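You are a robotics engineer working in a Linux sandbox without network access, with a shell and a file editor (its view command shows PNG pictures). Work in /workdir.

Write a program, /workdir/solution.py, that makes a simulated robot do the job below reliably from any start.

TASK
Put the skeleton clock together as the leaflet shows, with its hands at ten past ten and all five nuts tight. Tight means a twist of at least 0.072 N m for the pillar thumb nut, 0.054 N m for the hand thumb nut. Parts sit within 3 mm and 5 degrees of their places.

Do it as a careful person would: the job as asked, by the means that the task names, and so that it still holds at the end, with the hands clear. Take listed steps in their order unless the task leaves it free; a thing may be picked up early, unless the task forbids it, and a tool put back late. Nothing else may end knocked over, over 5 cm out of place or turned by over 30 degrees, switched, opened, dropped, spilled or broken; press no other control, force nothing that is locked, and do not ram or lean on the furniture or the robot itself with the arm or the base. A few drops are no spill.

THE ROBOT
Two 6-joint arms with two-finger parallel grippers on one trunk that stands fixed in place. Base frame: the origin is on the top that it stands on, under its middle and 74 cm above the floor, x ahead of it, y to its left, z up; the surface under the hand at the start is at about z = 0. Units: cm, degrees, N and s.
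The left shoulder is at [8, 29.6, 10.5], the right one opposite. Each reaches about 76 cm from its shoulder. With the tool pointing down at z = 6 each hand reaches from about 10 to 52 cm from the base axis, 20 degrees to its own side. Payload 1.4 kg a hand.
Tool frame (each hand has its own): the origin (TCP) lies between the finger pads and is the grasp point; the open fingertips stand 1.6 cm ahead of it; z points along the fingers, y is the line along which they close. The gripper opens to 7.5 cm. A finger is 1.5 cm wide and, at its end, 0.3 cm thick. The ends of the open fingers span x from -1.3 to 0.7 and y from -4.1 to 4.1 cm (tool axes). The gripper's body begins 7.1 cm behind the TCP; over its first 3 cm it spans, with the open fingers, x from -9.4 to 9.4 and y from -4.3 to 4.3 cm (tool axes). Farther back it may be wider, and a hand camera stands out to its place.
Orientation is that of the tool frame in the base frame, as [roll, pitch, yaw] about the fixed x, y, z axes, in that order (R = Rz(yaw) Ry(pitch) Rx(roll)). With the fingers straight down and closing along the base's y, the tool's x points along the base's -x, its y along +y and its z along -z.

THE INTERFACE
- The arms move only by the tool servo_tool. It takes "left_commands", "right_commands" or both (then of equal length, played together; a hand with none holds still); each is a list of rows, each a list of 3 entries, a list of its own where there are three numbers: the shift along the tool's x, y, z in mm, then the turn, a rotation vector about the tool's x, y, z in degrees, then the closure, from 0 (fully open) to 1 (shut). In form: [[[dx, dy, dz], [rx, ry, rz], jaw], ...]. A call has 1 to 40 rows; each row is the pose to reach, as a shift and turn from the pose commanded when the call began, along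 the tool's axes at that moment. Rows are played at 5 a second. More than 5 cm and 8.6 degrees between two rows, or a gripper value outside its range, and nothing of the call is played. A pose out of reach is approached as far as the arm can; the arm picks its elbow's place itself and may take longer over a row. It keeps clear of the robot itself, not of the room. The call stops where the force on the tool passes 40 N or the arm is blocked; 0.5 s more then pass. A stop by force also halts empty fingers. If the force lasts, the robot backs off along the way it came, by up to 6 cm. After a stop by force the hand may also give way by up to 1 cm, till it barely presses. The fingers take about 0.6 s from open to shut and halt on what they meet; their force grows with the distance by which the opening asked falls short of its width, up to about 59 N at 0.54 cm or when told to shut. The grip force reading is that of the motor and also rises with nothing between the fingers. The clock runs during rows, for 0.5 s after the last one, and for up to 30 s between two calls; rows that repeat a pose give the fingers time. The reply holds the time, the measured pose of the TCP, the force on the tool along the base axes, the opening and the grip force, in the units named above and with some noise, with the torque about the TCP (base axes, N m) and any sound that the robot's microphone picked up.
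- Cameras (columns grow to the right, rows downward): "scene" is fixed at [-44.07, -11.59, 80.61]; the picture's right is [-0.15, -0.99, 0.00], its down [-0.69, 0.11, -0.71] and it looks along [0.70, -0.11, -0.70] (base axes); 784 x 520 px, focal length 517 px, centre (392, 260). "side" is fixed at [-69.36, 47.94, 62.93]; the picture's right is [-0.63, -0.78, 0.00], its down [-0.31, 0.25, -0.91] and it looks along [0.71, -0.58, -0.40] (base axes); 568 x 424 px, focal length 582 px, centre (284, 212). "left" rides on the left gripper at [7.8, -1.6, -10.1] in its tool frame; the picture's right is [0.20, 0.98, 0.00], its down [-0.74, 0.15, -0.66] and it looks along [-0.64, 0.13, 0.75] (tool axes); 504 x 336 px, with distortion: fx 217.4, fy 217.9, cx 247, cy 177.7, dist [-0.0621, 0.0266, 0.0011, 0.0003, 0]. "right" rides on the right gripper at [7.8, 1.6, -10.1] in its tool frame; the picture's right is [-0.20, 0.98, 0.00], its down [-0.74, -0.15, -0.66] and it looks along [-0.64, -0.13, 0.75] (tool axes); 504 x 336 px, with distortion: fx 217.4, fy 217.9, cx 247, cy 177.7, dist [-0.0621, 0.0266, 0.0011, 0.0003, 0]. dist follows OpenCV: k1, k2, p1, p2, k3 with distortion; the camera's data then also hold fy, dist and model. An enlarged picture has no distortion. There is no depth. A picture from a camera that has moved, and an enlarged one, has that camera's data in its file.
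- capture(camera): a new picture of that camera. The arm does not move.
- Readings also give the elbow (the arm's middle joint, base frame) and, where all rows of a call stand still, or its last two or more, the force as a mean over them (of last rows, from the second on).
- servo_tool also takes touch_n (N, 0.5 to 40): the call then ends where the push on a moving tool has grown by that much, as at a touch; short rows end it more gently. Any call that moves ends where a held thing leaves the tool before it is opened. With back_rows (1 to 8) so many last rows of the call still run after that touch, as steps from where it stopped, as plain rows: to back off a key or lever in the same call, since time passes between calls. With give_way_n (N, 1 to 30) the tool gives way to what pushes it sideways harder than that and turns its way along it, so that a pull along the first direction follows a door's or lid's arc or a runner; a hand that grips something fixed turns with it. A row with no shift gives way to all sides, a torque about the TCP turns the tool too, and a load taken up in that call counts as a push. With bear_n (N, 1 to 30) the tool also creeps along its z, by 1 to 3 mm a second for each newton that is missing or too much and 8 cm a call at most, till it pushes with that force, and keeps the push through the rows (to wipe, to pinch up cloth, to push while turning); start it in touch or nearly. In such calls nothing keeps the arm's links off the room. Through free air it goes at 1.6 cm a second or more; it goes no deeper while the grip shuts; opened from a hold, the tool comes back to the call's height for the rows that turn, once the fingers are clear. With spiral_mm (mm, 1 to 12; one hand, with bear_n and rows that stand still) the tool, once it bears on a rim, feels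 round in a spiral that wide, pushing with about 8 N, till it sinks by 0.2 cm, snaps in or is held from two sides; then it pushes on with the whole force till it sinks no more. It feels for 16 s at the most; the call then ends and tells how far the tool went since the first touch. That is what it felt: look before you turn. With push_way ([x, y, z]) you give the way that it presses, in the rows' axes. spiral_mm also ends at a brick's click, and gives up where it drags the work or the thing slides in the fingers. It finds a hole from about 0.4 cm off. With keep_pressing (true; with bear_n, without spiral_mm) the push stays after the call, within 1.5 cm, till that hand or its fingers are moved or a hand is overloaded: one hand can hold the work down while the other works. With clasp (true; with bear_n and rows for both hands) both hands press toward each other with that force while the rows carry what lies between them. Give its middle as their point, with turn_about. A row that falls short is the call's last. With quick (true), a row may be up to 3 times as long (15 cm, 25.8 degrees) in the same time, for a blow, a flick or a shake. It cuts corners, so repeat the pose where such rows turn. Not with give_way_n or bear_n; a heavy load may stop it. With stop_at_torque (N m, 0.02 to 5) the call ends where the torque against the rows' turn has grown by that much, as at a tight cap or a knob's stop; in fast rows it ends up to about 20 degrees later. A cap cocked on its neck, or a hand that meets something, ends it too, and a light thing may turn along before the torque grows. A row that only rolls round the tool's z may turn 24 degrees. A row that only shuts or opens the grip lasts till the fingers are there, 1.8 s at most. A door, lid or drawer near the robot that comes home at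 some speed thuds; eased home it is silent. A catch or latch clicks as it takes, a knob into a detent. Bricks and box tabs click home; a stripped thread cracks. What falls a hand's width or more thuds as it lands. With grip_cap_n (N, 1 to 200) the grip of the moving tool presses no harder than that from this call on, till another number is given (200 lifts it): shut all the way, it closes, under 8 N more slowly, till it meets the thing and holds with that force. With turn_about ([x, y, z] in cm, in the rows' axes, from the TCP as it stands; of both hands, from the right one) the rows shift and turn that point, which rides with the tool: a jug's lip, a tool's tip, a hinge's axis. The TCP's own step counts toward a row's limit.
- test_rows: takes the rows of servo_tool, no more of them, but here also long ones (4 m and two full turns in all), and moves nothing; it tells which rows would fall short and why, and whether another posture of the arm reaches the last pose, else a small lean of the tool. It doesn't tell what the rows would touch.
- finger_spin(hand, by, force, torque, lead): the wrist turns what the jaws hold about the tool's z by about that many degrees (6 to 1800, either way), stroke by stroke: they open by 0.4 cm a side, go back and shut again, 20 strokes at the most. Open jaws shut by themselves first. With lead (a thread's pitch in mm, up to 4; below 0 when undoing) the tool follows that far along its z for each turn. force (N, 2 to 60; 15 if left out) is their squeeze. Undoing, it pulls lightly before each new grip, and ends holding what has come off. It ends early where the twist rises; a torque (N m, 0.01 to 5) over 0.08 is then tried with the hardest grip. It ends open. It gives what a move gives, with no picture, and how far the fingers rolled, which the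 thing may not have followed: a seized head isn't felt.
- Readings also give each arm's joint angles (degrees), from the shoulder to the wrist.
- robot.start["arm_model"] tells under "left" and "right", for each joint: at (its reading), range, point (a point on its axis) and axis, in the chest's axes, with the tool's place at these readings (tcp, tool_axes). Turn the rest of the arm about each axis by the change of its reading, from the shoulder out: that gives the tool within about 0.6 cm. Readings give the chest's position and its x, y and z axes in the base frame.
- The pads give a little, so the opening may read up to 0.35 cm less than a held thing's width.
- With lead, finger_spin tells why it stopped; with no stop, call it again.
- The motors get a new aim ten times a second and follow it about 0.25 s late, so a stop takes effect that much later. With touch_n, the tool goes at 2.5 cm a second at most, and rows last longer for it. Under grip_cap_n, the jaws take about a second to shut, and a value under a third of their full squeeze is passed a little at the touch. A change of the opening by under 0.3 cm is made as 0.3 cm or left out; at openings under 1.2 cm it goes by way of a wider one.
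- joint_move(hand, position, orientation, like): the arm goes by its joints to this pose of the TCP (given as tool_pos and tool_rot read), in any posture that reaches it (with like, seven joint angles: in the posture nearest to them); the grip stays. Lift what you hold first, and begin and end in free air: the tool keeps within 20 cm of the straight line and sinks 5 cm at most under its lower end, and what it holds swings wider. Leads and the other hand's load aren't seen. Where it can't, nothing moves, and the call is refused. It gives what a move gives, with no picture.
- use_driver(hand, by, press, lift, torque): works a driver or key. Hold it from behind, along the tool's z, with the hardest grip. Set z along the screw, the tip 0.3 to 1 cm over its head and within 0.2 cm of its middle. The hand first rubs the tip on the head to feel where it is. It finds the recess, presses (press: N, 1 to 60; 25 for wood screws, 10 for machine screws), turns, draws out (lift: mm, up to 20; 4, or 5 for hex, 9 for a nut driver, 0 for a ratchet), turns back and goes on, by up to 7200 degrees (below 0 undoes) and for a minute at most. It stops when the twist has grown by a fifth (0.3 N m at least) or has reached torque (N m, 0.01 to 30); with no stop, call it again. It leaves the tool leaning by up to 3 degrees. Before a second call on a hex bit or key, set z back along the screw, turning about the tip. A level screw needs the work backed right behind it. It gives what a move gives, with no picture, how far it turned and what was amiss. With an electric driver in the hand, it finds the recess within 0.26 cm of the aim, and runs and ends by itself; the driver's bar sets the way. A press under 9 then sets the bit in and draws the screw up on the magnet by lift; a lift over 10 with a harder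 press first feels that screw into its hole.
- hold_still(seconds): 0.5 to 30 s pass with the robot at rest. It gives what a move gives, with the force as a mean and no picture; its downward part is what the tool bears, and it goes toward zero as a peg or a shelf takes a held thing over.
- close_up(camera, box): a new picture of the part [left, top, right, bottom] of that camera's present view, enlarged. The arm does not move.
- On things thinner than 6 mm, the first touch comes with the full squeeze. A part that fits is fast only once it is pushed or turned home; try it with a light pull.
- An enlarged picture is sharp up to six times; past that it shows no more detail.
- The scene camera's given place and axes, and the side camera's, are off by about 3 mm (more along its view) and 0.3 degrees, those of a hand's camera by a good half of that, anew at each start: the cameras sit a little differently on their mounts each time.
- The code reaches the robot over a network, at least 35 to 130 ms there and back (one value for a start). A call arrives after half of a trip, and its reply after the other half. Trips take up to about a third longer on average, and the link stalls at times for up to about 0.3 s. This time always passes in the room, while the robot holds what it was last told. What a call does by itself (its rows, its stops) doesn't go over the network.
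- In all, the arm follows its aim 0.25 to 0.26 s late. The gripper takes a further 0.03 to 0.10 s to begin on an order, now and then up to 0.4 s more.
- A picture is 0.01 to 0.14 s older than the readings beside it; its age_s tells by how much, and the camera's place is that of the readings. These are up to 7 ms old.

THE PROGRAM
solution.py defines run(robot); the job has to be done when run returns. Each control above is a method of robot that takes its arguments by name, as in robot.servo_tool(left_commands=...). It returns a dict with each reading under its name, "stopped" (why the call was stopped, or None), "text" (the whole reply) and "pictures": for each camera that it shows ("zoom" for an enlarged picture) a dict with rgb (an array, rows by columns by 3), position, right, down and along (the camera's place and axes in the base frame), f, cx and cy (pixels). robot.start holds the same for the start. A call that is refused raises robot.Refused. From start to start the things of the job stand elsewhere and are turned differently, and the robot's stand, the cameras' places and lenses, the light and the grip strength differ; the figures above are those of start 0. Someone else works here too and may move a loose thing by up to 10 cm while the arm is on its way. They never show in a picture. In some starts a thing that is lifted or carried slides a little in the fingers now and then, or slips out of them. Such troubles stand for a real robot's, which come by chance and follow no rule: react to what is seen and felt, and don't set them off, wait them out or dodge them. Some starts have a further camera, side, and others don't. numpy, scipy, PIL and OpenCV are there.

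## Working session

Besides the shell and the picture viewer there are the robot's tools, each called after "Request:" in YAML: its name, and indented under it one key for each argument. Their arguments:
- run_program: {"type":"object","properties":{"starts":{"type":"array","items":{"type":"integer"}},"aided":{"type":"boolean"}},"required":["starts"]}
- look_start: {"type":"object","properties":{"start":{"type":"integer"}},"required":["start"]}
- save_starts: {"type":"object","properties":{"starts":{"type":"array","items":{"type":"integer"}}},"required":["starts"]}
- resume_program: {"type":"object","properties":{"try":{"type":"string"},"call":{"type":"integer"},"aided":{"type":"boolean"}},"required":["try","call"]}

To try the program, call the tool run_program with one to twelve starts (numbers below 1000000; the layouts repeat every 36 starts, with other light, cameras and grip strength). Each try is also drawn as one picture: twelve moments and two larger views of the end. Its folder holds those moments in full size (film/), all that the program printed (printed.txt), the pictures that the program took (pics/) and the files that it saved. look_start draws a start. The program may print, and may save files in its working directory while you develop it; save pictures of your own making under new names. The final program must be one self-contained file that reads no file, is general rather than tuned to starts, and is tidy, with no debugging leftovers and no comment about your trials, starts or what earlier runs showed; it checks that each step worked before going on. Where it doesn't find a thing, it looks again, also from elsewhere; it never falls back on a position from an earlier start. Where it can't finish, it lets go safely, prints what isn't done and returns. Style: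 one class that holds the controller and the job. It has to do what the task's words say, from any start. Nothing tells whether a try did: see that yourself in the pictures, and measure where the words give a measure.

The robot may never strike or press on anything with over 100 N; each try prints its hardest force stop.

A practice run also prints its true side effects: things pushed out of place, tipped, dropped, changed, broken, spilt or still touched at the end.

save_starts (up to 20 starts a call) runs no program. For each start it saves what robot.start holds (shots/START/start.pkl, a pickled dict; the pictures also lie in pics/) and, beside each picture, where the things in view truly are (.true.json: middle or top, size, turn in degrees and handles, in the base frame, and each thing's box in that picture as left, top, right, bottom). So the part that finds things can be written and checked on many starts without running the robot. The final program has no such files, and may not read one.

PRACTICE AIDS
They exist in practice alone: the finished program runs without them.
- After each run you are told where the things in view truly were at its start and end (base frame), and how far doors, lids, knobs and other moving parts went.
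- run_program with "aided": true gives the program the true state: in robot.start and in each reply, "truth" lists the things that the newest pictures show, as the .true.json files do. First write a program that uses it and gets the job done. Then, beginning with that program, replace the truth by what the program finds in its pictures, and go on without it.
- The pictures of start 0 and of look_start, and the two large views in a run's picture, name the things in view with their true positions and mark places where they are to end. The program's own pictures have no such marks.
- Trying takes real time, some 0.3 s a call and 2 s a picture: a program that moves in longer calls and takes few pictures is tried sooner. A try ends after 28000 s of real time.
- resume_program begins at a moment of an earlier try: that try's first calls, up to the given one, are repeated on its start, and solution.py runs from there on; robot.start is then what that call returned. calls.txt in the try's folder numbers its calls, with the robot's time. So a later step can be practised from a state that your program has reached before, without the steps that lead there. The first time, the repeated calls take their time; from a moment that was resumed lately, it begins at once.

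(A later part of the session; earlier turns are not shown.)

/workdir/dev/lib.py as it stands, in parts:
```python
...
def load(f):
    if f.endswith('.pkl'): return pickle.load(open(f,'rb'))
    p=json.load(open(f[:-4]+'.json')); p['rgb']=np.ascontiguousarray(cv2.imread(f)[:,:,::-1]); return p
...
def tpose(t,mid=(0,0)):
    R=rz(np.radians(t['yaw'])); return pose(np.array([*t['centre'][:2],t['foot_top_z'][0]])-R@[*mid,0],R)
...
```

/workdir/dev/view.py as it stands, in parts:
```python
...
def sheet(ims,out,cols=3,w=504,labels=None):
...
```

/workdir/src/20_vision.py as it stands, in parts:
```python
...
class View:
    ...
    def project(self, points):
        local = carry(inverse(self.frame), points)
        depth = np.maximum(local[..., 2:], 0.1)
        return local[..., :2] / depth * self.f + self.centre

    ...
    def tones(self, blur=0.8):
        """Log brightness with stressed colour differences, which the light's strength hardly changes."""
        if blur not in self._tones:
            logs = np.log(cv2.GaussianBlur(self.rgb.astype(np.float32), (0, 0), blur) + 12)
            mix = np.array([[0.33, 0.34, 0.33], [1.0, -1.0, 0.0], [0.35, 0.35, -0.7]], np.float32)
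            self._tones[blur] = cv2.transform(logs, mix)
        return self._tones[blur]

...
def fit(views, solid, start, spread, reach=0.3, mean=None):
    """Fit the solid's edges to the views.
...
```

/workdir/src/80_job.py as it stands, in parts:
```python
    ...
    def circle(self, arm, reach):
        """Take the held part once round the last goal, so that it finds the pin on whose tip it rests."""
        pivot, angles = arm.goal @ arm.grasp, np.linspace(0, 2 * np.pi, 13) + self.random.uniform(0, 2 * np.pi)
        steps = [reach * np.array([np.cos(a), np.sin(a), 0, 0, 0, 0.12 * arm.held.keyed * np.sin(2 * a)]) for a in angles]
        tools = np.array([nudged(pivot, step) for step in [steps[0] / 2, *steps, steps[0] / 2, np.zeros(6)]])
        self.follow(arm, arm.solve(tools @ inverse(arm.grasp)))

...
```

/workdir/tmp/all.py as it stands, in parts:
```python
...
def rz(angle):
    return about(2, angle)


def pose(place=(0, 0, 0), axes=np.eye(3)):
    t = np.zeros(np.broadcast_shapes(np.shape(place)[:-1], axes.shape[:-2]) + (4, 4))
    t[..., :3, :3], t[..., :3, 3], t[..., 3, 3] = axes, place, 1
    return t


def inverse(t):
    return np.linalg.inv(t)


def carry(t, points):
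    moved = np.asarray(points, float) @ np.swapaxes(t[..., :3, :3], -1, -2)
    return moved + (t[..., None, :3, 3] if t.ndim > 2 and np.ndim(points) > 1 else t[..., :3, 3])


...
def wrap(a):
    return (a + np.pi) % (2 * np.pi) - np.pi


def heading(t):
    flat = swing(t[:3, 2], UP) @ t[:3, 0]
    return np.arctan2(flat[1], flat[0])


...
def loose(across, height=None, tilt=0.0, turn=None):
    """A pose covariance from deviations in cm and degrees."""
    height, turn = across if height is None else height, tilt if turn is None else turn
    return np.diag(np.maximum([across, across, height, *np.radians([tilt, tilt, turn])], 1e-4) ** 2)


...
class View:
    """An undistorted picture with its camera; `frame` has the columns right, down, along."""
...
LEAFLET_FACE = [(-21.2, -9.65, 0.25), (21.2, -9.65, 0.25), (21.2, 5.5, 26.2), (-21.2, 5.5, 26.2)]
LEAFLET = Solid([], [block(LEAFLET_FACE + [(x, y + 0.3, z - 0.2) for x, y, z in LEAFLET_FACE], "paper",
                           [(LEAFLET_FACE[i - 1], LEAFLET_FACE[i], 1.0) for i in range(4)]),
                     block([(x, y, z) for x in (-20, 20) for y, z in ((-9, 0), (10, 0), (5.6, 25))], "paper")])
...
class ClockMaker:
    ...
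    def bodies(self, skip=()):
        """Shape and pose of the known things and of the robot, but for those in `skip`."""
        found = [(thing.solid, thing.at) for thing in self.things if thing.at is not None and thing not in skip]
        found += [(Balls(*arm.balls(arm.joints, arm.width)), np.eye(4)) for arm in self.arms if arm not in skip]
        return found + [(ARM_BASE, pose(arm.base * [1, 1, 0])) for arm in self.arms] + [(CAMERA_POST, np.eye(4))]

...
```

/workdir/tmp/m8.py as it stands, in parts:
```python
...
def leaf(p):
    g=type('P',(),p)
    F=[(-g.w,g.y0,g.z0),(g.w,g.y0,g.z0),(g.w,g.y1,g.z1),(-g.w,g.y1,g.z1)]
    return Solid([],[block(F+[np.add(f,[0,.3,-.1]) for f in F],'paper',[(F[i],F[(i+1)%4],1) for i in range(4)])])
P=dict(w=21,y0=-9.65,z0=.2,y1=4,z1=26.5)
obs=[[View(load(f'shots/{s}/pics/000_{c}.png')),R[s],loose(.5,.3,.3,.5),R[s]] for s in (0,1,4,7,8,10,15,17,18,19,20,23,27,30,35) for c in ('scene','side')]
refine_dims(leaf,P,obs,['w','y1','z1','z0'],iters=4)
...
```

View /workdir/tmp/a.png

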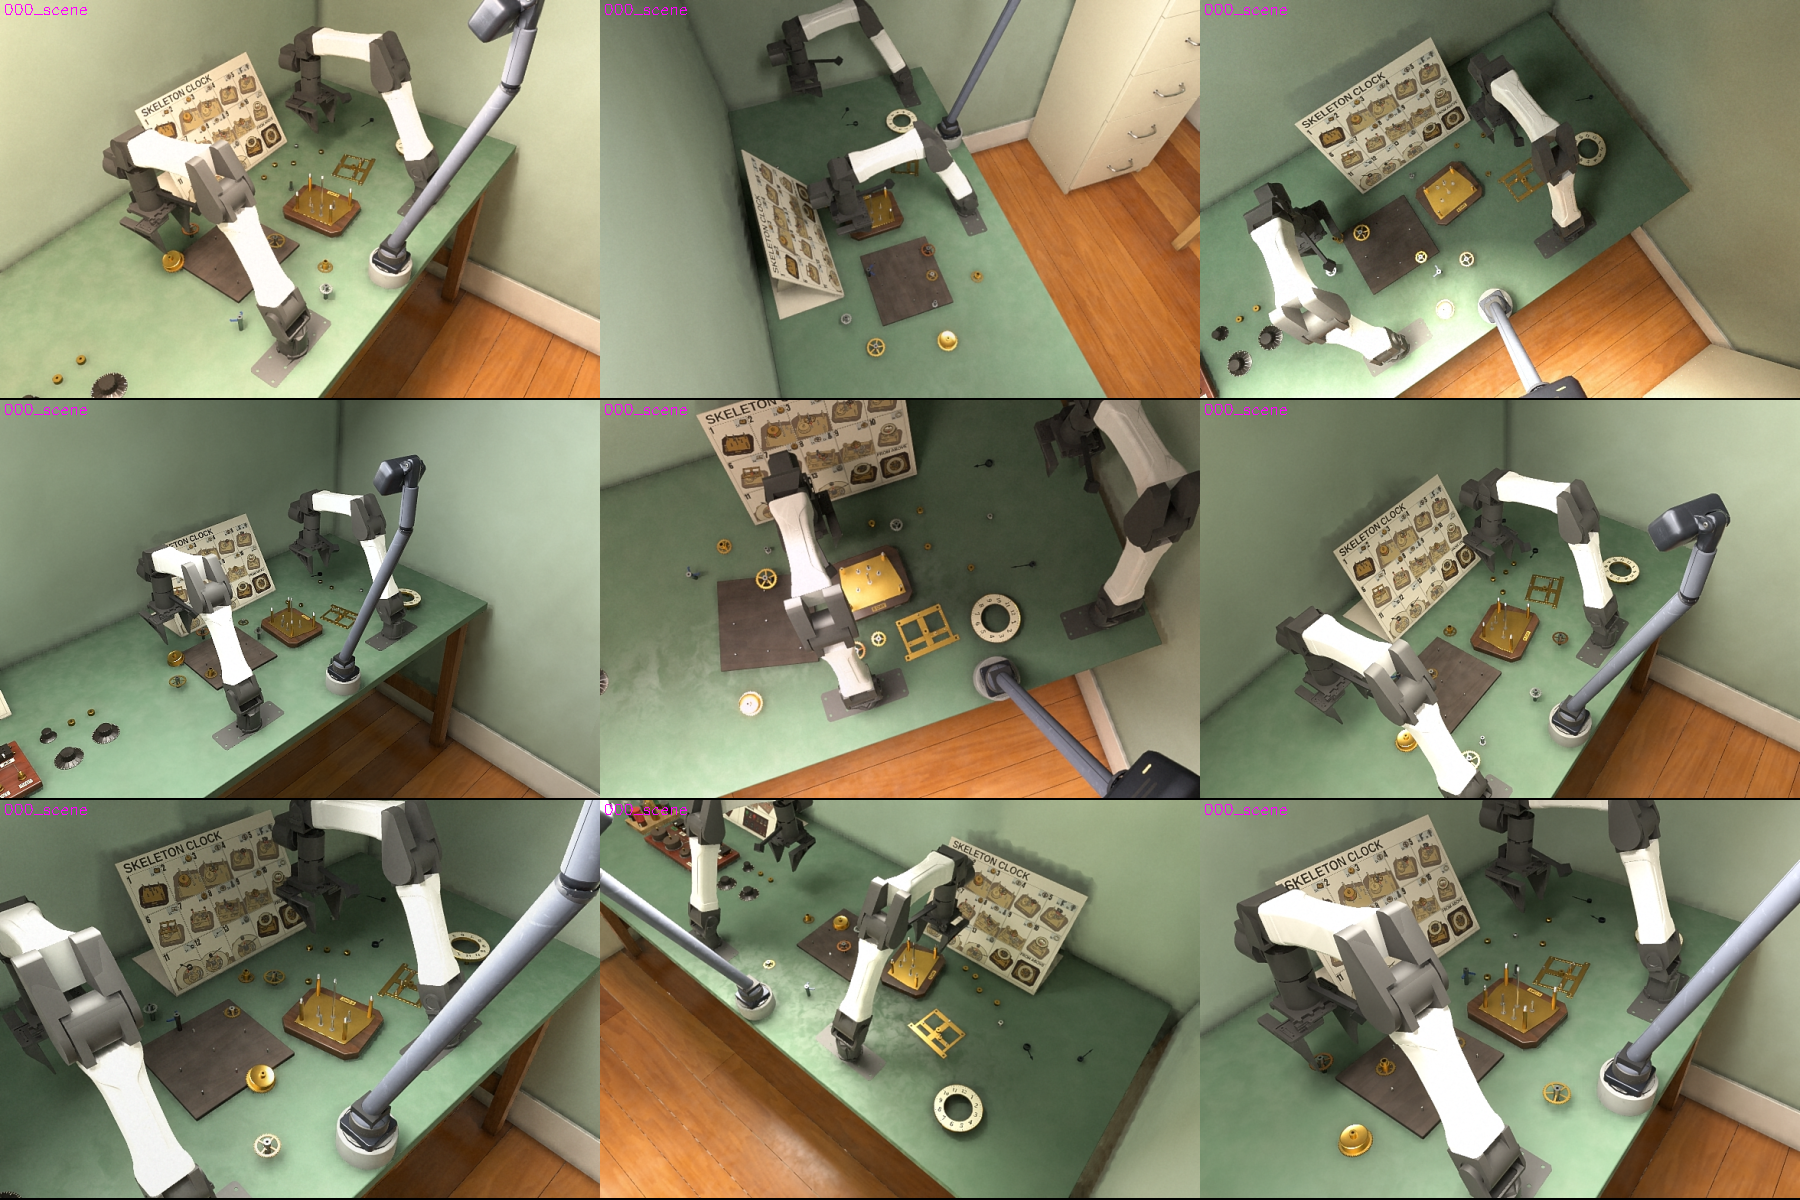

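```bash
cd /workdir; cat >> src/20_vision.py <<'E'


def cover(view, bodies, shrink, grow=0.0):
    """Which pixels of the shrunk picture these bodies (shape, pose) fill, each grown by that many cm."""
    mask = np.zeros(np.ceil(view.size[::-1] / shrink).astype(int), np.uint8)
    for body, at in bodies:
        if isinstance(body, Balls):
            shapes = [(centre[None], radius) for centre, radius in zip(body.centres, body.radii)]
        else:
            shapes = [(carry(at, corners), 0.0) for corners, _ in body.pieces]
        for points, radius in shapes:
            depth = (points - view.frame[:3, 3]) @ view.frame[:3, 2]
            if depth.min() > radius + 1:
                hull = cv2.convexHull(np.clip(view.project(points) / shrink, -9000, 9000).round().astype(np.int32))
                cv2.fillConvexPoly(mask, hull, 1)
                cv2.polylines(mask, [np.vstack([hull, hull[:1]])], False, 1, int(2 * (radius + grow) * view.f / depth.mean() / shrink) + 1)
    return mask > 0


def hunt(views, face, places, yaws, keep):
    """Likely poses, well apart, of a big thing that isn't green and has this flat four-cornered face."""
    def on_face(u, v):
        return [np.array([(1 - a) * (1 - b), a * (1 - b), a * b, (1 - a) * b]) @ face for a, b in zip(u, v)]

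    def frame(margin):
        du, dv = margin / np.linalg.norm(face[1] - face[0]), margin / np.linalg.norm(face[3] - face[0])
        run, ends = np.tile(np.linspace(0.1, 0.9, 6), 2), np.repeat([0.0, 1.0], 6)
        return on_face(run, ends + dv * (2 * ends - 1)) + on_face(ends + du * (2 * ends - 1), run)

    points = np.array(frame(-1.5) + on_face([0.3, 0.7, 0.7, 0.3], [0.3, 0.3, 0.7, 0.7]) + frame(3.0))
    signs = np.repeat([1.0, -1.0], [28, 24])
    scores = np.zeros((len(yaws), len(places)))
    for view in views:
        redness = view.tones(1.5)[..., 1]
        foreign = np.clip((redness - np.percentile(redness, 20) - 0.17) / 0.05, -1, 1) * ~cover(view, view.hidden, 1, 1.0)
        for score, yaw in zip(scores, yaws):
            pixels = view.project(places[:, None] + points @ rz(yaw).T).astype(np.float32)
            score += cv2.remap(foreign.astype(np.float32), pixels, None, cv2.INTER_NEAREST) @ signs
    best, found = scores.max(0), []
    for _ in range(keep):
        i = best.argmax()
        found.append(pose(places[i], rz(yaws[scores[:, i].argmax()])))
        best[np.linalg.norm(places - places[i], axis=1) < 7] = -np.inf
    return found
E
cat > tmp/h1.py <<'E'
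exec(open('/workdir/dev/lib.py').read())
A=pickle.load(open('tmp/allth.pkl','rb')); L=pickle.load(open('tmp/leaf.pkl','rb'))
def grid(x0,x1,y0,y1,st): return np.array([(x,y,0.) for x in np.arange(x0,x1,st) for y in np.arange(y0,y1,st)])
BF=np.array([(-8.5,-7,2.1),(8.5,-7,2.1),(8.5,7,2.1),(-8.5,7,2.1)]); R={}
for s in range(36):
    st=pickle.load(open(f'shots/{s}/start.pkl','rb')); c=ClockMaker(type('R',(),dict(start=st)))
    tb=tpose([t for t in A[s] if 'backb' in t['name']][0]); out=[s]; t0=time.time()
    for cams in (['scene'],['scene','side']):
        vs=[c.lenses[n] for n in cams]
        for v in vs: v.hidden=c.bodies()
        g=hunt(vs,BF,grid(0,70,-70,70,2),np.radians(np.arange(0,180,15)),6)
        d=[np.linalg.norm(x[:2,3]-tb[:2,3]) for x in g]; i=int(np.argmin(d)); out+=['B',i,round(d[i],1),round(np.degrees(wrap(2*(heading(g[i])-heading(tb))))/2)]
        cand=[]
        P=grid(-70,70,-70,70,2); 
        g=hunt(vs,np.array(LEAFLET_FACE),P[(np.linalg.norm(P,axis=1)<55)&(np.linalg.norm(P,axis=1)>15)]+tb[:3,3],np.radians(np.arange(-180,1,7.5)),3)
        r=max((fit(vs,LEAFLET,x,loose(3,.1,.1,5),reach=3) for x in g),key=lambda r:r[2])
        out+=['L',carry(inverse(r[0]),tb[:3,3])[:2].round(0),np.degrees(heading(r[0])).round(0),round(r[2],2),'|']
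    R[s]=r[0]; print(*out,round(time.time()-t0,1))
pickle.dump(R,open('tmp/leaf2.pkl','wb'))
E
python3 tmp/h1.py
```

```text
0 B 0 0.4 -4 L [ -1. -29.] -45.0 0.83 | B 0 1.7 11 L [ -1. -30.] -46.0 0.69 | 0.9
1 B 2 0.9 13 L [  2. -33.] -90.0 0.96 | B 1 1.9 -2 L [  2. -32.] -90.0 0.85 | 0.8
2 B 0 0.7 -7 L [ -0. -44.] -92.0 0.93 | B 0 0.7 -82 L [ -0. -43.] -91.0 0.77 | 0.9
3 B 0 1.5 -5 L [ -0. -37.] -90.0 0.97 | B 0 2.6 -5 L [17. 27.] 177.0 0.28 | 0.9
4 B 0 0.9 -5 L [ 11. -40.] -93.0 0.94 | B 1 0.9 -5 L [ 10. -40.] -93.0 0.88 | 0.8
5 B 0 0.3 88 L [  0. -34.] -90.0 0.93 | B 0 0.3 13 L [  0. -34.] -90.0 0.81 | 0.8
6 B 0 1.4 -5 L [ -2. -40.] -89.0 0.78 | B 0 0.9 -5 L [ -2. -40.] -89.0 0.76 | 0.9
7 B 1 1.3 -3 L [ -4. -40.] -92.0 0.81 | B 0 1.3 -3 L [ -3. -40.] -91.0 0.73 | 1.0
8 B 1 4.0 -81 L [  6. -39.] -88.0 0.52 | B 1 1.6 -6 L [  6. -38.] -89.0 0.6 | 0.8
9 B 2 1.4 -2 L [  2. -26.] -88.0 0.8 | B 0 1.4 -2 L [  2. -26.] -88.0 0.73 | 0.8
10 B 0 1.5 4 L [ -1. -33.] -89.0 0.93 | B 0 1.5 4 L [ -1. -33.] -89.0 0.91 | 0.7
11 B 1 1.7 -8 L [ -2. -37.] -92.0 0.93 | B 0 1.7 7 L [ -2. -37.] -91.0 0.84 | 0.8
12 B 0 0.9 -3 L [  3. -30.] -91.0 0.91 | B 0 1.1 87 L [  3. -29.] -89.0 0.64 | 0.8
13 B 0 1.4 -84 L [  1. -29.] -91.0 0.88 | B 0 1.4 -84 L [  1. -29.] -91.0 0.76 | 0.9
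14 B 0 0.8 -7 L [  1. -26.] -87.0 0.91 | B 0 1.3 8 L [  1. -26.] -86.0 0.9 | 1.0
15 B 0 0.5 1 L [ -2. -39.] -89.0 0.87 | B 0 2.0 1 L [ -2. -39.] -89.0 0.85 | 1.0
16 B 1 1.8 -19 L [ -1. -23.] -91.0 0.87 | B 1 1.8 -19 L [ -1. -23.] -91.0 0.78 | 0.8
17 B 0 1.7 2 L [ -3. -33.] -90.0 0.89 | B 0 0.8 2 L [ -3. -33.] -90.0 0.66 | 0.9
18 B 2 1.0 -81 L [ -2. -41.] -88.0 0.72 | B 2 1.2 84 L [ -1. -41.] -89.0 0.77 | 0.8
19 B 0 2.2 0 L [ -5. -32.] -89.0 0.92 | B 0 0.8 0 L [ -6. -32.] -89.0 0.82 | 0.9
20 B 0 2.1 10 L [  2. -34.] -91.0 0.85 | B 1 2.7 -5 L [  2. -34.] -91.0 0.85 | 0.9
21 B 5 11.4 -88 L [ -4. -26.] -94.0 0.49 | B 0 0.9 2 L [ -4. -25.] -92.0 0.71 | 0.9
22 B 0 0.7 -12 L [ -3. -39.] -90.0 0.89 | B 0 0.7 3 L [ -2. -39.] -90.0 0.65 | 0.8
23 B 0 0.6 1 L [ -7. -32.] -89.0 0.97 | B 0 0.6 1 L [ -7. -32.] -89.0 0.79 | 0.8
24 B 1 0.3 3 L [  2. -27.] -91.0 0.85 | B 1 0.3 18 L [  2. -27.] -90.0 0.55 | 0.9
25 B 0 0.6 1 L [  7. -33.] -88.0 0.81 | B 0 0.6 1 L [  7. -33.] -89.0 0.68 | 0.8
26 B 0 1.0 -9 L [ -4. -22.] -88.0 0.92 | B 1 1.0 6 L [ -5. -22.] -89.0 0.84 | 0.8
27 B 0 0.9 -14 L [ -0. -34.] -90.0 0.96 | B 0 0.9 -89 L [  1. -34.] -90.0 0.8 | 1.0
28 B 0 2.0 7 L [ -7. -36.] -91.0 0.78 | B 1 1.0 -8 L [ -8. -36.] -91.0 0.68 | 0.9
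29 B 3 1.3 -3 L [ 19. -20.] -81.0 0.16 | B 2 1.3 -3 L [ 20. -20.] -81.0 0.18 | 0.9
30 B 3 1.4 -47 L [ -4. -32.] -89.0 0.73 | B 0 1.7 -2 L [ -2. -30.] -90.0 0.67 | 0.9
31 B 0 1.6 4 L [-13. -14.] -2.0 0.45 | B 0 1.3 4 L [ -7. -35.] -93.0 0.76 | 0.8
32 B 0 2.4 4 L [-12. -23.] -89.0 0.94 | B 0 1.6 4 L [-12. -23.] -89.0 0.6 | 0.8
33 B 0 1.8 5 L [ -4. -33.] -89.0 0.93 | B 1 1.0 -85 L [ -4. -33.] -89.0 0.88 | 1.0
34 B 0 0.7 -12 L [-10. -31.] -89.0 0.81 | B 0 2.1 3 L [-10. -31.] -89.0 0.65 | 0.8
35 B 1 19.9 -81 L [-10. -27.] -90.0 0.93 | B 1 1.8 9 L [ -9. -27.] -90.0 0.76 | 0.8
```

```bash
cd /workdir; cat > tmp/h2.py <<'E'
exec(open('/workdir/dev/lib.py').read())
R=pickle.load(open('tmp/leaf2.pkl','rb')); L=pickle.load(open('tmp/leaf.pkl','rb')); R[3]=pose(L[3][:3,3]); R[29]=L[29]
A=pickle.load(open('tmp/allth.pkl','rb'))
def rect(s,c):
    v=View(load(f'shots/{s}/pics/000_{c}.png')); T=R[s]; k=3
    X,Y=np.meshgrid(np.arange(-120,80,1/k),np.arange(30,-80,-1/k)); im=cv2.remap(v.rgb,v.project(carry(T,np.stack([X,Y,X*0],-1))).astype(np.float32),None,1).copy()
    im=np.clip(im*(110/np.median(im[im>0])),0,255).astype(np.uint8)
    for x in range(-120,80,10):
        for y in range(-80,31,10): cv2.circle(im,((x+120)*k,(30-y)*k),1,(255,0,255) if x%50 or y%50 else (0,0,255),-1)
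    for t in A[s]:
        p=carry(inverse(T),t['centre']); cv2.circle(im,(int((p[0]+120)*k),int((30-p[1])*k)),4,(255,255,0),1)
    cv2.putText(im,str(s),(5,20),0,.7,(255,255,255),2); return im
sheet([rect(*a) for a in ((0,'scene'),(32,'scene'),(25,'scene'),(4,'side'),(10,'scene'),(14,'scene'),(17,'scene'),(33,'scene'),(35,'scene'))],'tmp/a.png',3,600)
for s in range(36):
    if s==3: continue
    P=np.array([carry(inverse(R[s]),t['centre']) for t in A[s] if t['name']!='leaflet']); b=carry(inverse(R[s]),[[8,29.6,0],[8,-29.6,0]])
    print(s,P[:,0].min().round(),P[:,0].max().round(),b[:,:2].round().ravel(),end=' | ')
E
python3 tmp/h2.py
```

```text
0 -44.0 37.0 [-60. -12. -18. -53.] | 1 -37.0 38.0 [ -7. -55.  52. -55.] | 2 -47.0 45.0 [-38. -56.  21. -55.] | 4 -33.0 51.0 [-17. -55.  42. -52.] | 5 -41.0 42.0 [-38. -56.  22. -56.] | 6 -39.0 44.0 [-49. -53.  10. -55.] | 7 -38.0 35.0 [-10. -54.  50. -54.] | 8 -38.0 56.0 [ -3. -55.  56. -56.] | 9 -44.0 50.0 [ -6. -54.  54. -56.] | 10 -42.0 39.0 [-47. -54.  12. -54.] | 11 -45.0 45.0 [-19. -56.  41. -54.] | 12 -31.0 48.0 [-28. -55.  31. -56.] | 13 -40.0 42.0 [-36. -56.  23. -55.] | 14 -40.0 56.0 [-37. -52.  22. -56.] | 15 -35.0 44.0 [-48. -54.  11. -55.] | 16 -47.0 47.0 [-28. -54.  31. -53.] | 17 -45.0 38.0 [-18. -56.  41. -55.] | 18 -41.0 53.0 [-18. -53.  42. -54.] | 19 -48.0 44.0 [-14. -55.  46. -55.] | 20 -35.0 49.0 [-21. -54.  38. -54.] | 21 -39.0 49.0 [-18. -52.  41. -49.] | 22 -43.0 49.0 [-37. -58.  22. -58.] | 23 -51.0 47.0 [-13. -54.  46. -55.] | 24 -40.0 53.0 [-10. -49.  50. -49.] | 25 -36.0 55.0 [-30. -55.  29. -56.] | 26 -45.0 39.0 [-32. -54.  27. -55.] | 27 -44.0 42.0 [-24. -48.  35. -49.] | 28 -52.0 42.0 [-51. -52.   8. -51.] | 29 -44.0 46.0 [-31. -57.  28. -56.] | 30 -45.0 42.0 [-18. -56.  41. -56.] | 31 -40.0 44.0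 [-42. -56.  17. -53.] | 32 -52.0 41.0 [-68. -52.  -9. -53.] | 33 -40.0 43.0 [-31. -50.  28. -51.] | 34 -41.0 32.0 [-50. -53.   9. -54.] | 35 -55.0 42.0 [-27. -52.  32. -52.] | 
```

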